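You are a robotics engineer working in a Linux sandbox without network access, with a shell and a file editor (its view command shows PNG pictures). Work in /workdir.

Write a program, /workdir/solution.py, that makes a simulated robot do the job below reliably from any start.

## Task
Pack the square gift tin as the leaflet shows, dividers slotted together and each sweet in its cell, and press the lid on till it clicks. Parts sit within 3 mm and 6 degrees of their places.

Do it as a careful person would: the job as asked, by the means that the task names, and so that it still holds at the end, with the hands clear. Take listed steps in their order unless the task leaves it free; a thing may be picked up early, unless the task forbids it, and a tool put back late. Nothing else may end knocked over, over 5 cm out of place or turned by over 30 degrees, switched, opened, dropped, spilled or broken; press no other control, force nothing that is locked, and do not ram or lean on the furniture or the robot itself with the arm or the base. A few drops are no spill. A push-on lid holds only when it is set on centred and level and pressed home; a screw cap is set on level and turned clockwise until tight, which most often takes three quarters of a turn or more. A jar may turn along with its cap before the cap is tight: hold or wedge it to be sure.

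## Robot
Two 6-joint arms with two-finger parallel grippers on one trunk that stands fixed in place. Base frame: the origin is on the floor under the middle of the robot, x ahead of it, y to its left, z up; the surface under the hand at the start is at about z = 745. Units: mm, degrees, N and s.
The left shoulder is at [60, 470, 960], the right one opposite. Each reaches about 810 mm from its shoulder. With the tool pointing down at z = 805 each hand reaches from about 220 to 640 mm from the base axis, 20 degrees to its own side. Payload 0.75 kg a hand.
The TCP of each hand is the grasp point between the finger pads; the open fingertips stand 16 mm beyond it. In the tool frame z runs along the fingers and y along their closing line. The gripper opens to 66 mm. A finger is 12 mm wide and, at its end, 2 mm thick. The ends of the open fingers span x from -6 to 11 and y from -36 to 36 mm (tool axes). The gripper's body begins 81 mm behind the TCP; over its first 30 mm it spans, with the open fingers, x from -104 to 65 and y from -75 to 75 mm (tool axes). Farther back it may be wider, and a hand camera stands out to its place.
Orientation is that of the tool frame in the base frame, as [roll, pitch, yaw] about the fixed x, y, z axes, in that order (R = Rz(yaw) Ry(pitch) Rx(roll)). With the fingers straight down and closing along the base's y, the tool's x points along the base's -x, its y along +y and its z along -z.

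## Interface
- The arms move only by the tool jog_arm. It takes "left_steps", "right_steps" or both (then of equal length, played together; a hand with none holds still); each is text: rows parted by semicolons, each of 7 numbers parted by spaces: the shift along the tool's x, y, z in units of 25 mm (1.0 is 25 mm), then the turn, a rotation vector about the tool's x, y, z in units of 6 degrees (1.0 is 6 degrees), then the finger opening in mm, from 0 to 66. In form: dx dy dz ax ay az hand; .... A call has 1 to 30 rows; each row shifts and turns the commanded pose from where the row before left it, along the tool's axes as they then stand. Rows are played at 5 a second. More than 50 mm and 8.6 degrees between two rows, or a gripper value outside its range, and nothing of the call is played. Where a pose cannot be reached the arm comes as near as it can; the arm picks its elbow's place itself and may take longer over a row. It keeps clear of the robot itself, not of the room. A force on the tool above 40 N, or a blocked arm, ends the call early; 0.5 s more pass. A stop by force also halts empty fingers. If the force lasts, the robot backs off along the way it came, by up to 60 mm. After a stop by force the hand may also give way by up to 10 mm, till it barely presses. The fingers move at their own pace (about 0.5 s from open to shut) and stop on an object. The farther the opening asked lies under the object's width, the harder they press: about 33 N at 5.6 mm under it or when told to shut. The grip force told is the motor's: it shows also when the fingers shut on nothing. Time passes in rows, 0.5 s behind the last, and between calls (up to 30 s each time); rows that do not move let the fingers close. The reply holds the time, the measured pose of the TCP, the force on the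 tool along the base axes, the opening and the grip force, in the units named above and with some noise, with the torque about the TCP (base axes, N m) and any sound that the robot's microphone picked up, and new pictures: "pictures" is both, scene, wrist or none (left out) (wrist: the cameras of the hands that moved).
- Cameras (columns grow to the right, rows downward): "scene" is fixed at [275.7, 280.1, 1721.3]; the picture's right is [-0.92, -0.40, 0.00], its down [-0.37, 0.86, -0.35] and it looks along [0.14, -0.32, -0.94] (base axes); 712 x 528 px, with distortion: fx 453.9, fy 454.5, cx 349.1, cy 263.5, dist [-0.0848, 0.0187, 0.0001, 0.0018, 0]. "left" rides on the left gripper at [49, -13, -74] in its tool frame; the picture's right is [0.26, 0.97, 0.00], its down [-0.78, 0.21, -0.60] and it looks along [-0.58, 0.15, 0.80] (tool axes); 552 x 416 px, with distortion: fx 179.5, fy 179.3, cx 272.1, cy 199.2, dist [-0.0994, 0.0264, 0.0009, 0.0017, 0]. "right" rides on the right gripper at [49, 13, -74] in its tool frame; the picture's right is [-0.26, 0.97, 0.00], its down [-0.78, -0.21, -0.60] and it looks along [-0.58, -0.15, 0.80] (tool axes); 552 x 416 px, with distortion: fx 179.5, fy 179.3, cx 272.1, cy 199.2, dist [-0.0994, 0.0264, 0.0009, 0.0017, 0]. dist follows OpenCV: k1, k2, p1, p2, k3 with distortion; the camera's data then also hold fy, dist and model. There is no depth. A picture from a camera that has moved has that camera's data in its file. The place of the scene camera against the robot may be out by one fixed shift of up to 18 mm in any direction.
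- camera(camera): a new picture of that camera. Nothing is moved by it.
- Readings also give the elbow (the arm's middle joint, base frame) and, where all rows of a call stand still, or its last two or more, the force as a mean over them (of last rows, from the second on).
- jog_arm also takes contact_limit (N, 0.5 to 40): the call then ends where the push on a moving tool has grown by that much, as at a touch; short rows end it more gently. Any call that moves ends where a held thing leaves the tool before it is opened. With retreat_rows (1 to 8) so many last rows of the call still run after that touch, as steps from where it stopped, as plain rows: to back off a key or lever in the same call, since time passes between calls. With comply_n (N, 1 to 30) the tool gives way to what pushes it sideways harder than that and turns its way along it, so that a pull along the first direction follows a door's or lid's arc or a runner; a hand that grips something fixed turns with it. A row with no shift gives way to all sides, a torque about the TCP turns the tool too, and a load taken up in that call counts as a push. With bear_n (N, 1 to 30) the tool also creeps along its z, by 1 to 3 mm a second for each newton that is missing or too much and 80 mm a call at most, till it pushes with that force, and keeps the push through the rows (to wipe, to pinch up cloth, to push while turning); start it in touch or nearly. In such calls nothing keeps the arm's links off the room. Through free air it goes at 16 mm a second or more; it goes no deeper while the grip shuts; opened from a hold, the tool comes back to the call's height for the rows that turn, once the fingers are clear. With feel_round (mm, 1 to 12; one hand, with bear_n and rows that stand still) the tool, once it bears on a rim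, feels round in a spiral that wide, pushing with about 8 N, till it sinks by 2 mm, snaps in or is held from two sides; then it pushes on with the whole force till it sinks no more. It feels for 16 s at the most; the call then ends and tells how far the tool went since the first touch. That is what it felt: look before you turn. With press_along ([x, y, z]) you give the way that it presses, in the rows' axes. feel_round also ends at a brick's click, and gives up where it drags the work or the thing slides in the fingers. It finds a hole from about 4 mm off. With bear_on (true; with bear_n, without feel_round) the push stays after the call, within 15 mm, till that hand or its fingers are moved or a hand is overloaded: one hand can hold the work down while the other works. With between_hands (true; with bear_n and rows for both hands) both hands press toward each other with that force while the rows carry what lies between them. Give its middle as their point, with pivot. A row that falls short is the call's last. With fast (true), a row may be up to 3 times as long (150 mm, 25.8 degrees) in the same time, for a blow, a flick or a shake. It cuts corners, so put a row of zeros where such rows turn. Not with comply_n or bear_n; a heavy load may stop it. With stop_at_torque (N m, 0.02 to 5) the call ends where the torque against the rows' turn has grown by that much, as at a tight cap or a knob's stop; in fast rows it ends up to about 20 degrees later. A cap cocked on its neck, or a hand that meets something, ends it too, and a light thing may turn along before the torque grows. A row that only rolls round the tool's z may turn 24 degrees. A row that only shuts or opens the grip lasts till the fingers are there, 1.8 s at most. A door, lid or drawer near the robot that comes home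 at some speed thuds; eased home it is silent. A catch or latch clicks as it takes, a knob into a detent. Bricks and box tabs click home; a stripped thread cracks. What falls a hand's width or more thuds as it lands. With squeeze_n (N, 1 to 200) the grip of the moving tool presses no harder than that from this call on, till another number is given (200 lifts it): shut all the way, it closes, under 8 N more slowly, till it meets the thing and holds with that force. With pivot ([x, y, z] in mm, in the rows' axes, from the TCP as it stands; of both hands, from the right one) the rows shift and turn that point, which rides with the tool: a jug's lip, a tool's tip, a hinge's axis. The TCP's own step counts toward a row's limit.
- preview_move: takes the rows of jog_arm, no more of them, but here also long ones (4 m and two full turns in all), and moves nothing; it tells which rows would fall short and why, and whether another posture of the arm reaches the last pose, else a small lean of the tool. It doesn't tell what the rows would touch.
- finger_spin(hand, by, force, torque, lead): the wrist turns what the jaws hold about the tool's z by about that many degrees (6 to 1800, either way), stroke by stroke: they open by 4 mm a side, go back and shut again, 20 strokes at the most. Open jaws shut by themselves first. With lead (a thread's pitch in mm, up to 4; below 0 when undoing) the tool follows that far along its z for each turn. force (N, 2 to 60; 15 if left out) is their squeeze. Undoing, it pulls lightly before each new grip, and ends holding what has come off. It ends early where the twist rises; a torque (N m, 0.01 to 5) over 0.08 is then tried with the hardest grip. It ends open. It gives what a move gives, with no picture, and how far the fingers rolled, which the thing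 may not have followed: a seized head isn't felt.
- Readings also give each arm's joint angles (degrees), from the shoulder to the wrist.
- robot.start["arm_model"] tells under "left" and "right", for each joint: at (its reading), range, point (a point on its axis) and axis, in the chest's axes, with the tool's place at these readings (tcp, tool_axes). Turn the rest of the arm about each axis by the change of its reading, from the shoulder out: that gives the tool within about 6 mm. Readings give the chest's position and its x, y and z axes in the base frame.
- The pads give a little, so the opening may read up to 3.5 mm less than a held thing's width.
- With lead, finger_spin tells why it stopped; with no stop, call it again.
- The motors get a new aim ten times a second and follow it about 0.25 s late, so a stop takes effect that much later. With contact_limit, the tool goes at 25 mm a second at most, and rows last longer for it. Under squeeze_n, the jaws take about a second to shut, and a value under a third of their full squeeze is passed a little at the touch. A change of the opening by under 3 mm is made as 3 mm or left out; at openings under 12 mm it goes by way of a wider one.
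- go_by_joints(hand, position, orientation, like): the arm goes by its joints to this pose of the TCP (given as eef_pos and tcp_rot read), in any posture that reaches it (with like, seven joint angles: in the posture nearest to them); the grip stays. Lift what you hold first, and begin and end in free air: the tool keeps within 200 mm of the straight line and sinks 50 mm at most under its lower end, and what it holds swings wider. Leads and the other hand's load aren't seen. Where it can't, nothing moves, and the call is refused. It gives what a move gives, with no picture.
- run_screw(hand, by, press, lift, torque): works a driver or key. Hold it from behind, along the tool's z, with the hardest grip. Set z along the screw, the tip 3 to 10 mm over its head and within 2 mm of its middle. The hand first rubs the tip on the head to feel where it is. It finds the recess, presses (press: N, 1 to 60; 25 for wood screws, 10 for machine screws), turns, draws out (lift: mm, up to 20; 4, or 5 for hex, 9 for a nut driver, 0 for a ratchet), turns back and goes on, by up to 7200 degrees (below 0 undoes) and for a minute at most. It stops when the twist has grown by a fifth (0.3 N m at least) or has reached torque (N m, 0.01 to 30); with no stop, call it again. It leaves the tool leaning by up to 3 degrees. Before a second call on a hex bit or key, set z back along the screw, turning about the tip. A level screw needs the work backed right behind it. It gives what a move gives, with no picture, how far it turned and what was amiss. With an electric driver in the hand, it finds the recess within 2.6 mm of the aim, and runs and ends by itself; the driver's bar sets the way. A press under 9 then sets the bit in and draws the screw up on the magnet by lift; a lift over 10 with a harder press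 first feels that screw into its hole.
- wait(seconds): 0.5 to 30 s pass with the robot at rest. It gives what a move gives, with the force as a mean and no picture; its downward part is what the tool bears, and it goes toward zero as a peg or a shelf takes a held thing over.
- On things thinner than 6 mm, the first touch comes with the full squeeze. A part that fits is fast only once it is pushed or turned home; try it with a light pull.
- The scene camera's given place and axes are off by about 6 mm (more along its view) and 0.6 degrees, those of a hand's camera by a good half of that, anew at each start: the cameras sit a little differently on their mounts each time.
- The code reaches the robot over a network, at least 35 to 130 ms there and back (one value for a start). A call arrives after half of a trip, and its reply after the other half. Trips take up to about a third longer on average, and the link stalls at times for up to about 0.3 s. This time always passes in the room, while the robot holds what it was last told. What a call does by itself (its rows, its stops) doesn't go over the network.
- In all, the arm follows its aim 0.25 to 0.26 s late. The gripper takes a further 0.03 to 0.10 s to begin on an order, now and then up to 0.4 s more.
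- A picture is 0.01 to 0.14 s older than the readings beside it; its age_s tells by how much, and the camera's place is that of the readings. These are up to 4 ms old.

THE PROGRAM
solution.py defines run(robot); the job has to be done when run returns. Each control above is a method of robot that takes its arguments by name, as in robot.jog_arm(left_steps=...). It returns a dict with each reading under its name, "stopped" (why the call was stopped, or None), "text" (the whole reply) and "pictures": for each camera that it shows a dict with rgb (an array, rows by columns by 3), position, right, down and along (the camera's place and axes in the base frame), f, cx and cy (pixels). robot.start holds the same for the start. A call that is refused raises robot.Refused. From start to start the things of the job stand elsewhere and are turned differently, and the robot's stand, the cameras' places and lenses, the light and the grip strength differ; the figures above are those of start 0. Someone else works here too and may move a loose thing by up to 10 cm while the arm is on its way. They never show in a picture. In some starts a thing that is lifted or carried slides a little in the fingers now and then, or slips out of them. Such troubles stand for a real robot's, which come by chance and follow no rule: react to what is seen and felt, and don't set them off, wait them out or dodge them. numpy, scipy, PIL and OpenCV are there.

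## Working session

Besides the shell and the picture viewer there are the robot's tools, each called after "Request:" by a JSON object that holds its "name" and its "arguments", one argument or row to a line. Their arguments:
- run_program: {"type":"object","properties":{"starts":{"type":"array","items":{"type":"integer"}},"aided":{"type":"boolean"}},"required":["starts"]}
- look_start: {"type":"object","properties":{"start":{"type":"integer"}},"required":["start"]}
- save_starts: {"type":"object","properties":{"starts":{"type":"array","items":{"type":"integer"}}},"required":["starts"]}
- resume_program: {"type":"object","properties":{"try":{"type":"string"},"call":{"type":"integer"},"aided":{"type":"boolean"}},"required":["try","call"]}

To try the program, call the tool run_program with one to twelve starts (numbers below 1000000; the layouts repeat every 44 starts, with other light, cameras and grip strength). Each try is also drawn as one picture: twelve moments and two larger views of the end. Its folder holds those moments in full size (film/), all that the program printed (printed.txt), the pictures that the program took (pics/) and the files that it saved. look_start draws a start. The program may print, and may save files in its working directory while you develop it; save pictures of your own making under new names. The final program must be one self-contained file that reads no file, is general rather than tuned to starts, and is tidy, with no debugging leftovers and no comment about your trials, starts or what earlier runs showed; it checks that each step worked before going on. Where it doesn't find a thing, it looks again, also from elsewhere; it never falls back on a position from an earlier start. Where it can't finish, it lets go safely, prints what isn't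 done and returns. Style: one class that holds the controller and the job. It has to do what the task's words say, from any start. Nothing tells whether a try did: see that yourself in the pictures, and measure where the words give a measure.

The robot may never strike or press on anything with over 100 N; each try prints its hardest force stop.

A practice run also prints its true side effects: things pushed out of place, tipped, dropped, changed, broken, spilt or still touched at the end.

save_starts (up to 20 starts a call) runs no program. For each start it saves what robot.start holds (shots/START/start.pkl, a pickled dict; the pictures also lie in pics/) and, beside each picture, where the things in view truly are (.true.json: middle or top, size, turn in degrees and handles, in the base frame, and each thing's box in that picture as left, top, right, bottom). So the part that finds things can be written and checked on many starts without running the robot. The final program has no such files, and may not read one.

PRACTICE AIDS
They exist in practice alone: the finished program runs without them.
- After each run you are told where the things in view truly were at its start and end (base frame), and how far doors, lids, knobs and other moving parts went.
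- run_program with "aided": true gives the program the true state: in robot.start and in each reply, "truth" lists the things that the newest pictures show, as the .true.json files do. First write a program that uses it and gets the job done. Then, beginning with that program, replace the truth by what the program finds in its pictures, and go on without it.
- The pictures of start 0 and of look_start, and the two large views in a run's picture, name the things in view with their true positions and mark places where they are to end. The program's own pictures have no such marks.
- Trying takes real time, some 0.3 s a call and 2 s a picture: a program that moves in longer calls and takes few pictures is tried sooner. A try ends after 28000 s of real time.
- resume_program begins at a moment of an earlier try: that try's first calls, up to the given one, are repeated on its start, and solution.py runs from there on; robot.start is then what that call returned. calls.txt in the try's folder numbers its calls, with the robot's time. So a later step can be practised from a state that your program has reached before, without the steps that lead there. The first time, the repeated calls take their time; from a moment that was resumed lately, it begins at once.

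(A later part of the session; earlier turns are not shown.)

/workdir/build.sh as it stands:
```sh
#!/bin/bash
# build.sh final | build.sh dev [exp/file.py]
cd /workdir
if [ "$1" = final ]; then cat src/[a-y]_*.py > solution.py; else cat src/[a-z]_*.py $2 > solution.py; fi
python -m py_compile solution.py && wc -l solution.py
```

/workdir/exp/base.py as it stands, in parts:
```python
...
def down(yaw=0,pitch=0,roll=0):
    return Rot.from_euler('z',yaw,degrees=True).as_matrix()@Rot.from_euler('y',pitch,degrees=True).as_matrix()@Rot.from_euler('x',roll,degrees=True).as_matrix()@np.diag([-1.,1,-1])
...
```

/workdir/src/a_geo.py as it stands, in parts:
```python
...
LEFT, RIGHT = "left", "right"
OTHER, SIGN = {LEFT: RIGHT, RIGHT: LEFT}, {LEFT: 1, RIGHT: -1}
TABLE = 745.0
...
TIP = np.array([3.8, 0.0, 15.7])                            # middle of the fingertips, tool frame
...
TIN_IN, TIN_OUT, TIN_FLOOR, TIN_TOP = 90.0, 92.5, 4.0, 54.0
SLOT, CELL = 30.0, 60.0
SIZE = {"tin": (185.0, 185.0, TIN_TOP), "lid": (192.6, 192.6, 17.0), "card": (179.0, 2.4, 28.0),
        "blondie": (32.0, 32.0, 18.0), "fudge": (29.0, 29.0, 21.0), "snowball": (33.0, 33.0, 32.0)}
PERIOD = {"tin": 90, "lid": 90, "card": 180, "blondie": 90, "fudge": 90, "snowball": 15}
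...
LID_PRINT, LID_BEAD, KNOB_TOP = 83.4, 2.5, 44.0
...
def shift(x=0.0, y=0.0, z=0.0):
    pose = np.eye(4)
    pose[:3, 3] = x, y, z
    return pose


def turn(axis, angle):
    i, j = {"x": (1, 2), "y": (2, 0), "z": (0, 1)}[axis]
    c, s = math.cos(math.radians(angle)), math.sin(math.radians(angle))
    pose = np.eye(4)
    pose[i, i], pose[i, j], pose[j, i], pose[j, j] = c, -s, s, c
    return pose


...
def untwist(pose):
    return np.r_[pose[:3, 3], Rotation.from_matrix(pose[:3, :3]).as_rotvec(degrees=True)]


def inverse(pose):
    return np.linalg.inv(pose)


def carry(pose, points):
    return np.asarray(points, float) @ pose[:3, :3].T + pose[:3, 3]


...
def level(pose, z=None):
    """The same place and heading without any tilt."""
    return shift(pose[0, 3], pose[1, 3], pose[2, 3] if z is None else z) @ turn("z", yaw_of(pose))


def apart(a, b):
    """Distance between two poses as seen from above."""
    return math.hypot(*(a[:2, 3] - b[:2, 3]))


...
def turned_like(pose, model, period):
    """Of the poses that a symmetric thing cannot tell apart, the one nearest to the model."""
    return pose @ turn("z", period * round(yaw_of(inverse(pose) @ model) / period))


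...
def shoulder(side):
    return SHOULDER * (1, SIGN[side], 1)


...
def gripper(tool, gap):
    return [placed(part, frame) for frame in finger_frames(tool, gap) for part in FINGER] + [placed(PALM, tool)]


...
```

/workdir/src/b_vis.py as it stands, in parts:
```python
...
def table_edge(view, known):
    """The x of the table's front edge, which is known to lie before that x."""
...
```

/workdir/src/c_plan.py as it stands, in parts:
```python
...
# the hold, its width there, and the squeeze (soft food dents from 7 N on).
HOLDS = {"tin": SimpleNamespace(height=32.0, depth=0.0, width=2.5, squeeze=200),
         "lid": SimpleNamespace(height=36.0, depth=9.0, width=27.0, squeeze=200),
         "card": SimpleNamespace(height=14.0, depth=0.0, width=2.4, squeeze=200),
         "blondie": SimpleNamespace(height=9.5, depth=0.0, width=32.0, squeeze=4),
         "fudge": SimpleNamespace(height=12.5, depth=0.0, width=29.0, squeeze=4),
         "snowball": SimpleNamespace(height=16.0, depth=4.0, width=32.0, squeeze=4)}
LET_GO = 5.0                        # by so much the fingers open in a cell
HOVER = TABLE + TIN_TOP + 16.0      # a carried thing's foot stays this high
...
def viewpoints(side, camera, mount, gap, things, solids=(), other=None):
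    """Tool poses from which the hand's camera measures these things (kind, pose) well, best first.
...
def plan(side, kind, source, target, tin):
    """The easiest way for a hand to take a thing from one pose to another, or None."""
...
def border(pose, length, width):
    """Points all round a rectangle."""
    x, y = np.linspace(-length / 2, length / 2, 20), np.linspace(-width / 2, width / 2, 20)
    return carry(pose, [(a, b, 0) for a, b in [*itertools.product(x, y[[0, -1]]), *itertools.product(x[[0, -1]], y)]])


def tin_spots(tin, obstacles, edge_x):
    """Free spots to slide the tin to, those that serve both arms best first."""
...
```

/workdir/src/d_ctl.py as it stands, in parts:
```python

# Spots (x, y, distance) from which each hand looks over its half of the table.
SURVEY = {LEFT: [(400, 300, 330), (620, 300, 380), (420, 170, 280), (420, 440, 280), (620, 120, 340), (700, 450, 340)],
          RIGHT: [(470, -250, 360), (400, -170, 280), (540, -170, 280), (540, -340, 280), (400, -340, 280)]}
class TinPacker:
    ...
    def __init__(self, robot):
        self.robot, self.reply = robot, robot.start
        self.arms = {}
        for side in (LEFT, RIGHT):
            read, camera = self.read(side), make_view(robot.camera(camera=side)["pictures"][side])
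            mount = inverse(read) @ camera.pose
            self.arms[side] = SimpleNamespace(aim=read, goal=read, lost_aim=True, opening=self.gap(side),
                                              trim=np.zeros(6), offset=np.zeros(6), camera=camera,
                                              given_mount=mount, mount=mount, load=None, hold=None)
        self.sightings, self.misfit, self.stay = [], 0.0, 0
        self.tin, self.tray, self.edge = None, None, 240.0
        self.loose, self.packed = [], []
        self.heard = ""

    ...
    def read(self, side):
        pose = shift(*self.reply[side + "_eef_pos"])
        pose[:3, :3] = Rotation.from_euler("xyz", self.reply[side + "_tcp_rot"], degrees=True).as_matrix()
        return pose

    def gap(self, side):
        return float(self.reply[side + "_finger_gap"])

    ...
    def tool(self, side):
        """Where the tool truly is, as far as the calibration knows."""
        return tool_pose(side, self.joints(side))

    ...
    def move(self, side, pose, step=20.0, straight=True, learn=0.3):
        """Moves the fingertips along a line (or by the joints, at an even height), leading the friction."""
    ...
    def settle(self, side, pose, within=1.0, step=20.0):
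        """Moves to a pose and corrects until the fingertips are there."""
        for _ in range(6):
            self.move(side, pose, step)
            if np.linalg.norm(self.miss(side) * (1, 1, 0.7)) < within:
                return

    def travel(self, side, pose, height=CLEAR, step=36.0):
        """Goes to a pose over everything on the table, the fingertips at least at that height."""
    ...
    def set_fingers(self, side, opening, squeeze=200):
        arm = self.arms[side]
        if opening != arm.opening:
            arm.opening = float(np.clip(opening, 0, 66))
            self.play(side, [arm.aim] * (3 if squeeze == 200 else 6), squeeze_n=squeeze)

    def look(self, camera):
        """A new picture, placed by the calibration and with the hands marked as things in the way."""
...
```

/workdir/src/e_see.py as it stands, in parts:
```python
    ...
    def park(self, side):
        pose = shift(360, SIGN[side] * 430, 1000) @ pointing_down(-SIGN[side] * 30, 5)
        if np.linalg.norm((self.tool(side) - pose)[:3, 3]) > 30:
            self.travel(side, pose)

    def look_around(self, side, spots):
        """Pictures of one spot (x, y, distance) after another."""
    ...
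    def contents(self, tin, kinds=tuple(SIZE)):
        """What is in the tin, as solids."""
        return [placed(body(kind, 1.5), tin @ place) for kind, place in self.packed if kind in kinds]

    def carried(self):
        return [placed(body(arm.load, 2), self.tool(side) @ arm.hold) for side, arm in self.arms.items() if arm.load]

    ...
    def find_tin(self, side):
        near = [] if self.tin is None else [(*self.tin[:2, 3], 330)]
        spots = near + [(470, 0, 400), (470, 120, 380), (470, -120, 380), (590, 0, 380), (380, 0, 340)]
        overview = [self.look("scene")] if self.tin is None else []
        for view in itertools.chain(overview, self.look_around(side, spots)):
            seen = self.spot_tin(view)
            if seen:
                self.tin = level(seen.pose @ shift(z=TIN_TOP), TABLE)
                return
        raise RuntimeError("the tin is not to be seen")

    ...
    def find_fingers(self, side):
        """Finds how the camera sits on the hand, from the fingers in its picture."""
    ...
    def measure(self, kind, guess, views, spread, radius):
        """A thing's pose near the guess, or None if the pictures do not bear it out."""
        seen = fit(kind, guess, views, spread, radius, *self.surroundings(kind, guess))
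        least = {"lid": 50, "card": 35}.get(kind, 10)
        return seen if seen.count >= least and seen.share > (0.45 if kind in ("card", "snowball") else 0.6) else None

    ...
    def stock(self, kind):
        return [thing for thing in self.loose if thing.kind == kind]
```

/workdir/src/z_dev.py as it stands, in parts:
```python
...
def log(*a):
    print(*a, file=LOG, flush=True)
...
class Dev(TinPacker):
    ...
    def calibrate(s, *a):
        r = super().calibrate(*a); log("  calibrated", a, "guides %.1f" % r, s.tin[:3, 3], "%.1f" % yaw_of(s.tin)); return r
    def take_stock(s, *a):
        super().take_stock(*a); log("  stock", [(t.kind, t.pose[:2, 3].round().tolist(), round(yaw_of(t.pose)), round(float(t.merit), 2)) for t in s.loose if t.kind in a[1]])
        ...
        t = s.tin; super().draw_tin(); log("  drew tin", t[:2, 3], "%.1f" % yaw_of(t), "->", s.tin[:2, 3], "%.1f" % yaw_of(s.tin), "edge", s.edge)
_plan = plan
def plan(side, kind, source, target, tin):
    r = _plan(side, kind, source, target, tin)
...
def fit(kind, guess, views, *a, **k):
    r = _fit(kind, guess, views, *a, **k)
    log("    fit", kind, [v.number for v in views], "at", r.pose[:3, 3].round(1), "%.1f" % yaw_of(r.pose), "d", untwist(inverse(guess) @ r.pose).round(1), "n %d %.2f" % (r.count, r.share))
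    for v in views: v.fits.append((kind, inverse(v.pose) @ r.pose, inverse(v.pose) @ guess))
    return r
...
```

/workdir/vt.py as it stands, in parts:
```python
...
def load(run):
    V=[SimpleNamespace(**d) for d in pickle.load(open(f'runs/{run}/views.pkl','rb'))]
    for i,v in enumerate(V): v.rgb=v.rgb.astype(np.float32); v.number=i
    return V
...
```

```bash
cd /workdir
python - <<'E'
s=open('/workdir/src/e_see.py').read()
s+='''
    def look_at_tin(self, *cameras):
        """Measures the tin near its last place; gives the pictures, each placed so that it agrees with the tin."""
        views = [self.look(camera) for camera in cameras]
        solids = self.contents(self.tin) + self.carried()
        seen = fit("tin", level(self.tin, TABLE), views, (4, 4, 0.4, 0.15, 0.15, 2), 15, solids)
        if seen.count < 30 or seen.share < 0.62:
            self.tin_lost = True
            raise RuntimeError("the tin is not where it was")
        self.tin = seen.pose
        for view in views[:2 * len(views) - 2]:
            alone = fit("tin", self.tin, [view], (0.7, 0.7, 0.5, 0.2, 0.2, 0.2), 4, solids)
            view.pose = self.tin @ inverse(alone.pose) @ view.pose
        return views

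    def confirm(self, side, kind, pose):
        """Measures a thing that the hand is about to grip."""
        if kind == "tin":
            self.look_at_tin(side)
            return turned_like(self.tin, pose, 90)
        seen = self.measure(kind, pose, [self.look(side)], (4, 4, 0.5, 0.2, 0.2, 3), 14)
        if not seen:
            raise RuntimeError(f"the {kind} is not where it was")
        return level(seen.pose)

    def follow(self, side, *watcher):
        """Measures the tin, and how the held thing sits in the fingers; gives its pose."""
        arm = self.arms[side]
        self.check_hold(side)
        views = self.look_at_tin(side, *watcher)
        spread = {"card": (4, 1, 2, 3, 4, 1.5), "lid": (3, 3, 3, 3, 3, 3)}.get(arm.load, (2, 1, 1, 1.5, 2, 3))
        seen = self.measure(arm.load, views[0].tool @ arm.hold, views, spread, 14)
        if not seen:
            raise RuntimeError(f"the {arm.load} does not show in the fingers")
        arm.hold = inverse(views[0].tool) @ seen.pose
        return seen.pose
'''
s=s.replace('''                self.tin = level(seen.pose @ shift(z=TIN_TOP), TABLE)
                return''','''                self.tin, self.tin_lost = level(seen.pose @ shift(z=TIN_TOP), TABLE), False
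                return''')
open('/workdir/src/e_see.py','w').write(s)
s=open('/workdir/src/d_ctl.py').read()
s=s.replace("self.tin, self.tray, self.edge = None, None, 240.0","self.tin, self.tin_lost, self.tray, self.edge = None, True, None, 240.0")
open('/workdir/src/d_ctl.py','w').write(s)
s=open('/workdir/src/c_plan.py').read()
s=s.replace('"tin": SimpleNamespace(height=32.0','"tin": SimpleNamespace(height=38.0')
open('/workdir/src/c_plan.py','w').write(s)
s=open('/workdir/src/z_dev.py').read()
s=s.replace("_plan = plan\n",'''    def snap(s, tag):
        n = s.robot.n + getattr(s, "base", 0); log("SNAP", n, tag, "t %.0f" % s.reply["time"])
        pickle.dump({k: v for k, v in vars(s).items() if k not in ("robot", "reply")}, open("snap%d.pkl" % n, "wb"))
    def restore(s, run, n):
        vars(s).update(pickle.load(open("/workdir/runs/%s/snap%d.pkl" % (run, n), "rb"))); s.base = n
    def pack(s, kind, place):
        s.snap((kind, place[:3, 3])); super().pack(kind, place)
    def close_lid(s):
        s.snap("lid"); super().close_lid()
    def recover(s, trouble):
        log("TROUBLE", trouble); print("#%d" % s.robot.n, trouble); super().recover(trouble)
    def follow(s, side, *a):
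        p = super().follow(side, *a); r = inverse(s.tin) @ p
        log("   follow", s.arms[side].load, "in tin", r[:3, 3], Rotation.from_matrix(r[:3, :3]).as_euler("xyz", degrees=True), "tip", carry(inverse(s.arms[side].hold), TIP)); return p
    def offset(s, kind, place, pose):
        r = super().offset(kind, place, pose); log("  OFFSET", kind, place[:3, 3], r); return r
_plan = plan
''')
open('/workdir/src/z_dev.py','w').write(s)
E
cat > src/f_hand.py <<'E'

    # ------------------------------------------------------------------------------- handling

    def check_hold(self, side):
        arm = self.arms[side]
        width = HOLDS[arm.load].width
        if not max(0.4, width - 9) < self.gap(side) < width + 7:
            kind, arm.load = arm.load, None
            raise RuntimeError(f"the {kind} is not in the fingers")

    def pick(self, way, kind, pose):
        """Grips a thing, looking at it on the way down."""
        side, arm, hold = way.side, self.arms[way.side], HOLDS[kind]
        pose = pose @ way.take
        top = (KNOB_TOP if kind == "lid" else SIZE[kind][2]) - hold.height + hold.depth
        in_cell = hold.squeeze < 7 and apart(pose, self.tin) < 100
        self.set_fingers(side, 48)
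        self.travel(side, shift(z=top + (55 if kind == "card" else 30)) @ pose @ way.grip)
        pose = self.confirm(side, kind, pose)
        self.set_fingers(side, hold.width + (LET_GO + 1 if in_cell else 16))
        self.settle(side, shift(z=top + 7) @ pose @ way.grip, 1.5)
        pose = self.confirm(side, kind, pose)
        self.settle(side, pose @ way.grip, 1.0, 10)
        self.set_fingers(side, 0, hold.squeeze)
        arm.load, arm.hold = kind, inverse(self.tool(side)) @ pose
        arm.hold[1, 3] = inverse(way.grip)[1, 3]
        self.check_hold(side)

    def holding(self, side, pose):
        """The tool pose that puts the held thing at this pose."""
        return pose @ inverse(self.arms[side].hold)

    def bring(self, side, target):
        """Lifts the held thing and carries it to just above the tin's rim, over its place in the tin."""
        pose = self.tool(side) @ self.arms[side].hold
        self.move(side, shift(z=HOVER - pose[2, 3]) @ self.tool(side), 12)
        self.check_hold(side)
        self.move(side, self.holding(side, level(self.tin @ target, HOVER)), 24, straight=False)

    def release(self, side, more):
        """Opens the fingers by so much and draws them up, clear of the tin."""
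        arm = self.arms[side]
        self.set_fingers(side, self.gap(side) + more)
        arm.load = None
        here = self.tool(side)
        self.move(side, shift(z=max(30, HOVER - carry(here, TIP)[2])) @ here, 10)

    def watch(self, side, things, other):
        """Takes the free hand to where its camera sees the other one work."""
        arm = self.arms[side]
        poses = viewpoints(side, arm.camera, arm.mount, 0, things, gripper(other, 10), other)
        if not poses:
            raise RuntimeError("there is no place to watch from")
        self.set_fingers(side, 0)
        self.travel(side, poses[0])

    def offset(self, kind, place, pose):
        """The twist by which a thing is off its place in the tin."""
        return untwist(inverse(self.tin @ place) @ turned_like(pose, self.tin @ place, PERIOD[kind]))

    def slot_card(self, way, source, place):
        """Slots a divider in: one end against the wall first, as it is barely shorter than the tin is wide."""
        side, target = way.side, place @ way.put
        over = level(self.tin @ target, HOVER)
        self.pick(way, "card", source)
        self.watch(OTHER[side], [("card", over), ("tin", self.tin)], shift(z=-20) @ over @ way.grip)
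        self.bring(side, target)
        self.follow(side, OTHER[side])
        end = -1 if way.grip[0, 2] >= 0 else 1

        def tilted(room, height, tilt):
            corner = shift(end * (TIN_IN - room), 0, height - TIN_FLOOR) @ turn("y", end * tilt)
            return self.holding(side, self.tin @ target @ corner @ shift(-end * SIZE["card"][0] / 2))

        self.settle(side, tilted(4.5, TIN_TOP + 5, 4), 1.5)
        self.follow(side, OTHER[side])
        self.settle(side, tilted(3, TIN_TOP - 5, 4), 1.2, 6)
        self.move(side, tilted(-1.5, TIN_TOP - 5, 3.5), 2, learn=0)
        self.move(side, tilted(-2.5, TIN_TOP - 8, 0), 2, learn=0)
        self.follow(side, OTHER[side])
        self.settle(side, tilted(0.5, TIN_TOP - 12, 0), 0.8, 4)
        self.follow(side, OTHER[side])
        self.move(side, tilted(0.5, 22, 0), 3, learn=0)
        self.follow(side, OTHER[side])
        self.move(side, tilted(0.5, TIN_FLOOR - 4, 0), 3, learn=0)
        self.follow(side, OTHER[side])
        self.move(side, tilted(0.5, TIN_FLOOR - 14, 0), 3, learn=0)
        self.follow(side, OTHER[side])
        self.move(side, self.tool(side), learn=0)
        self.release(side, 12)

    def set_sweet(self, way, kind, source, place):
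        side, target = way.side, place @ way.put
        self.park(OTHER[side])
        self.pick(way, kind, source)
        self.bring(side, target)
        self.follow(side)
        self.settle(side, self.holding(side, level(self.tin @ target, TABLE + 46)), 1.5, 10)
        self.follow(side)
        self.settle(side, self.holding(side, self.tin @ target @ shift(z=3.5)), 0.7, 8)
        self.move(side, self.holding(side, self.tin @ target @ shift(z=-0.8)), 3, learn=0)
        self.release(side, LET_GO)

    def inspect(self, side, kind, place):
        """Looks where a thing has come to lie in the tin."""
        views = self.look_at_tin(*((side, OTHER[side]) if kind == "card" else (side,)))
        spread = (1, 1.5, 4, 3, 2, 1) if kind == "card" else (3, 3, 0.3, 0.3, 0.3, 4)
        seen = self.measure(kind, self.tin @ place, views, spread, 14)
        if not seen:
            raise RuntimeError(f"the {kind} is not in its place")
        self.offset(kind, place, seen.pose)
E
cat > src/g_job.py <<'E'

    # -------------------------------------------------------------------------------- the job

    def recover(self, trouble):
        """Gets the hands clear after something went wrong, and finds the tin again."""
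        for side, arm in self.arms.items():
            if carry(self.tool(side), TIP)[2] < HOVER:
                self.release(side, 4)
        if self.tin_lost:
            self.find_tin(RIGHT)

    def persist(self, step, *arguments):
        """Does a step, and does it anew where something goes wrong."""
        for attempt in range(5, -1, -1):
            try:
                return step(*arguments)
            except (RuntimeError, self.robot.Refused) as trouble:
                if not attempt:
                    raise
                self.recover(trouble)

    def prepare(self):
        """Calibrates both hands, finds the things and slides the tin to where both hands reach into it."""
        for side in (LEFT, RIGHT):
            self.park(side)
        self.find_tin(LEFT)
        for side, wanted in ((RIGHT, {"fudge": 4, "blondie": 2}), (LEFT, {"card": 4, "lid": 1})):
            self.find_fingers(side)
            self.calibrate(side, 5)
            self.take_stock(side, wanted, SURVEY[side])
        self.edge = np.r_[self.obstacles(), border(self.tin, 186, 186)][:, 0].min()
        for view in self.look_around(LEFT, [(self.edge - 20, 0, 330)]):
            self.edge = table_edge(view, self.edge)
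        self.persist(self.draw_tin)
        if sum(self.calibrate(side, 5) for side in (RIGHT, LEFT)) < 0:
            self.tin = self.tin @ turn("z", 90)

    def obstacles(self):
        points = [np.zeros((0, 3))] + [border(lid.pose, 194, 194) for lid in self.stock("lid")]
        points += [border(card.pose, 182, 24) for card in self.stock("card")]
        sweets = [thing.pose[:2, 3] for kind in ("fudge", "blondie") for thing in self.stock(kind)]
        if sweets:
            middle, size, angle = cv2.minAreaRect(np.float32(sweets))
            self.tray = shift(*middle, TABLE) @ turn("z", angle)
            points.append(border(self.tray, size[0] + 82, size[1] + 82))
        return np.concatenate(points)

    def draw_tin(self):
        for spot in itertools.islice(tin_spots(self.tin, self.obstacles(), self.edge), 20):
            if apart(spot, self.tin) < 15:
                return
            ways = [way for way in (plan(side, "tin", self.tin, spot, self.tin) for side in (LEFT, RIGHT)) if way]
            if ways:
                way = min(ways, key=lambda way: way.cost)
                self.park(OTHER[way.side])
                self.pick(way, "tin", self.tin)
                self.move(way.side, self.holding(way.side, spot @ way.put), 10)
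                self.tin, self.stay = spot, self.stay + 1
                self.release(way.side, 20)
                self.set_fingers(way.side, 0)
                return

    def pack(self, kind, place):
        side = LEFT if kind == "card" else RIGHT
        if not self.stock(kind):
            x, y = self.tray[:2, 3]
            self.take_stock(side, {kind: 4}, [(x + dx, y, 210) for dx in (-70, 0, 70)])
        things = self.stock(kind)
        if kind == "card":
            things = sorted(things, key=lambda thing: thing.pose[0, 3])[:1]
        for thing in sorted(things, key=lambda thing: -np.linalg.norm(thing.pose[:3, 3] - shoulder(side))):
            way = plan(side, kind, thing.pose, self.tin @ place, self.tin)
            if way:
                break
        else:
            print("no way", kind, place[:3, 3])
            return
        if kind == "card":
            self.slot_card(way, thing.pose, place)
        else:
            self.set_sweet(way, kind, thing.pose, place)
        self.loose = [other for other in self.loose if other is not thing]
        self.inspect(side, kind, place)
        self.packed.append((kind, place))

    def close_lid(self):
        pass

    def fill(self):
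        for kind, places in LEAFLET:
            for place in sorted(places, key=lambda place: -np.linalg.norm((self.tin @ place)[:3, 3] - shoulder(RIGHT))):
                if not any(np.allclose(place, done) for _, done in self.packed):
                    self.pack(kind, place)

    def run(self):
        self.prepare()
        self.fill()
        self.close_lid()
E
rm src/f_job.py; python - <<'E'
s=open('/workdir/src/d_ctl.py').read()
s=s.replace('''
# Spots (x, y''','''
# ----------------------------------------------------------------------------------- the job

# The leaflet's steps: what goes in, and its places in the tin.
LEAFLET = [("card", [shift(0, y, TIN_FLOOR) for y in (SLOT, -SLOT)]),
           ("card", [shift(x, 0, TIN_FLOOR) @ turn("z", 90) for x in (SLOT, -SLOT)]),
           ("blondie", [shift(z=TIN_FLOOR)]),
           ("blondie", [shift(z=TIN_FLOOR + SIZE["blondie"][2])]),
           ("fudge", [shift(x, y, TIN_FLOOR) for x in (CELL, -CELL) for y in (CELL, -CELL)]),
           ("snowball", [shift(x, y, TIN_FLOOR) for x, y in ((CELL, 0), (0, CELL), (-CELL, 0), (0, -CELL))])]

# Spots (x, y''')
open('/workdir/src/d_ctl.py','w').write(s)
E
./build.sh dev
```

```text
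1337 solution.py
```

Request:
{"name": "run_program", "arguments": {
  "starts": [0],
  "aided": true
}}

```text
start 0: the program ran to its end; ended at 408 s after 232 calls; force stops 0; side effects: sw card2 is still touched; picture: runs/011_start0/film.png
truly, at the start (base frame, mm): square gift tin middle [523.0, 1.0, 772.0], turned -34.0 degrees; card divider middle [297.0, 256.0, 767.0], turned -70.0 degrees; card divider middle [334.0, 270.0, 767.0], turned -70.0 degrees; card divider middle [372.0, 284.0, 767.0], turned -70.0 degrees; card divider middle [410.0, 297.0, 767.0], turned -70.0 degrees; pecan fudge square middle [360.0, -211.0, 762.0], turned -101.0 degrees; pecan fudge square middle [417.0, -307.0, 762.0], turned -94.0 degrees; pecan fudge square middle [488.0, -220.0, 762.0], turned -87.0 degrees; pecan fudge square middle [478.0, -340.0, 762.0], turned -101.0 degrees; snowball cookie middle [355.0, -271.0, 765.0], turned -94.0 degrees; snowball cookie middle [422.0, -244.0, 765.0], turned -87.0 degrees; snowball cookie middle [483.0, -280.0, 765.0], turned -101.0 degrees; snowball cookie middle [544.0, -317.0, 765.0], turned -94.0 degrees; blondie square middle [351.0, -330.0, 758.0], turned -87.0 degrees; blondie square middle [549.0, -253.0, 758.0], turned -101.0 degrees; square tin lid middle [565.0, 267.0, 767.0], turned -93.0 degrees
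truly, at the end (base frame, mm): square gift tin middle [368.0, 0.0, 772.0], turned -9.0 degrees; card divider middle [372.0, 30.0, 763.0], turned -9.0 degrees; card divider middle [363.0, -30.0, 763.0], turned -9.0 degrees; card divider middle [395.0, -4.0, 784.0], turned -101.0 degrees; card divider middle [408.0, 297.0, 767.0], turned -71.0 degrees; pecan fudge square middle [360.0, -211.0, 762.0], turned -101.0 degrees; pecan fudge square middle [417.0, -307.0, 762.0], turned -94.0 degrees; pecan fudge square middle [488.0, -220.0, 762.0], turned -87.0 degrees; pecan fudge square middle [478.0, -340.0, 762.0], turned -101.0 degrees; snowball cookie middle [355.0, -271.0, 765.0], turned -94.0 degrees; snowball cookie middle [422.0, -244.0, 765.0], turned -87.0 degrees; snowball cookie middle [483.0, -280.0, 765.0], turned -101.0 degrees; snowball cookie middle [544.0, -317.0, 765.0], turned -94.0 degrees; blondie square middle [351.0, -330.0, 758.0], turned -87.0 degrees; blondie square middle [549.0, -253.0, 758.0], turned -101.0 degrees; square tin lid middle [565.0, 267.0, 767.0], turned -93.0 degrees
Traceback (most recent call last):
  File "solution.py", line 1332, in run
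    try: main(job)
         ~~~~^^^^^
  File "solution.py", line 1337, in main
    def main(job): job.run()
                   ~~~~~~~^^
  File "solution.py", line 1261, in run
    self.fill()
    ~~~~~~~~~^^
  File "solution.py", line 1257, in fill
    self.pack(kind, place)
    ~~~~~~~~~^^^^^^^^^^^^^
  File "solution.py", line 1309, in pack
    s.snap((kind, place[:3, 3])); super().pack(kind, place)
                                  ~~~~~~~~~~~~^^^^^^^^^^^^^
  File "solution.py", line 1243, in pack
    self.slot_card(way, thing.pose, place)
    ~~~~~~~~~~~~~~^^^^^^^^^^^^^^^^^^^^^^^^
  File "solution.py", line 1140, in slot_card
    self.move(side, tilted(0.5, TIN_FLOOR - 14, 0), 3, learn=0)
    ~~~~~~~~~^^^^^^^^^^^^^^^^^^^^^^^^^^^^^^^^^^^^^^^^^^^^^^^^^^
  File "solution.py", line 1290, in move
    super().move(side, pose, *a, **k)
    ~~~~~~~~~~~~^^^^^^^^^^^^^^^^^^^^^
  File "solution.py", line 835, in move
    self.play(side, aims + [aims[-1]] * 2 + [self.command(side, end)])
    ~~~~~~~~~^^^^^^^^^^^^^^^^^^^^^^^^^^^^^^^^^^^^^^^^^^^^^^^^^^^^^^^^^
  File "solution.py", line 813, in play
    raise RuntimeError(f"the {side} arm stopped: {reason}")
RuntimeError: the left arm stopped: left hand out of reach, approached as far as the arm can
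calls 232 sim 408 real 420
```

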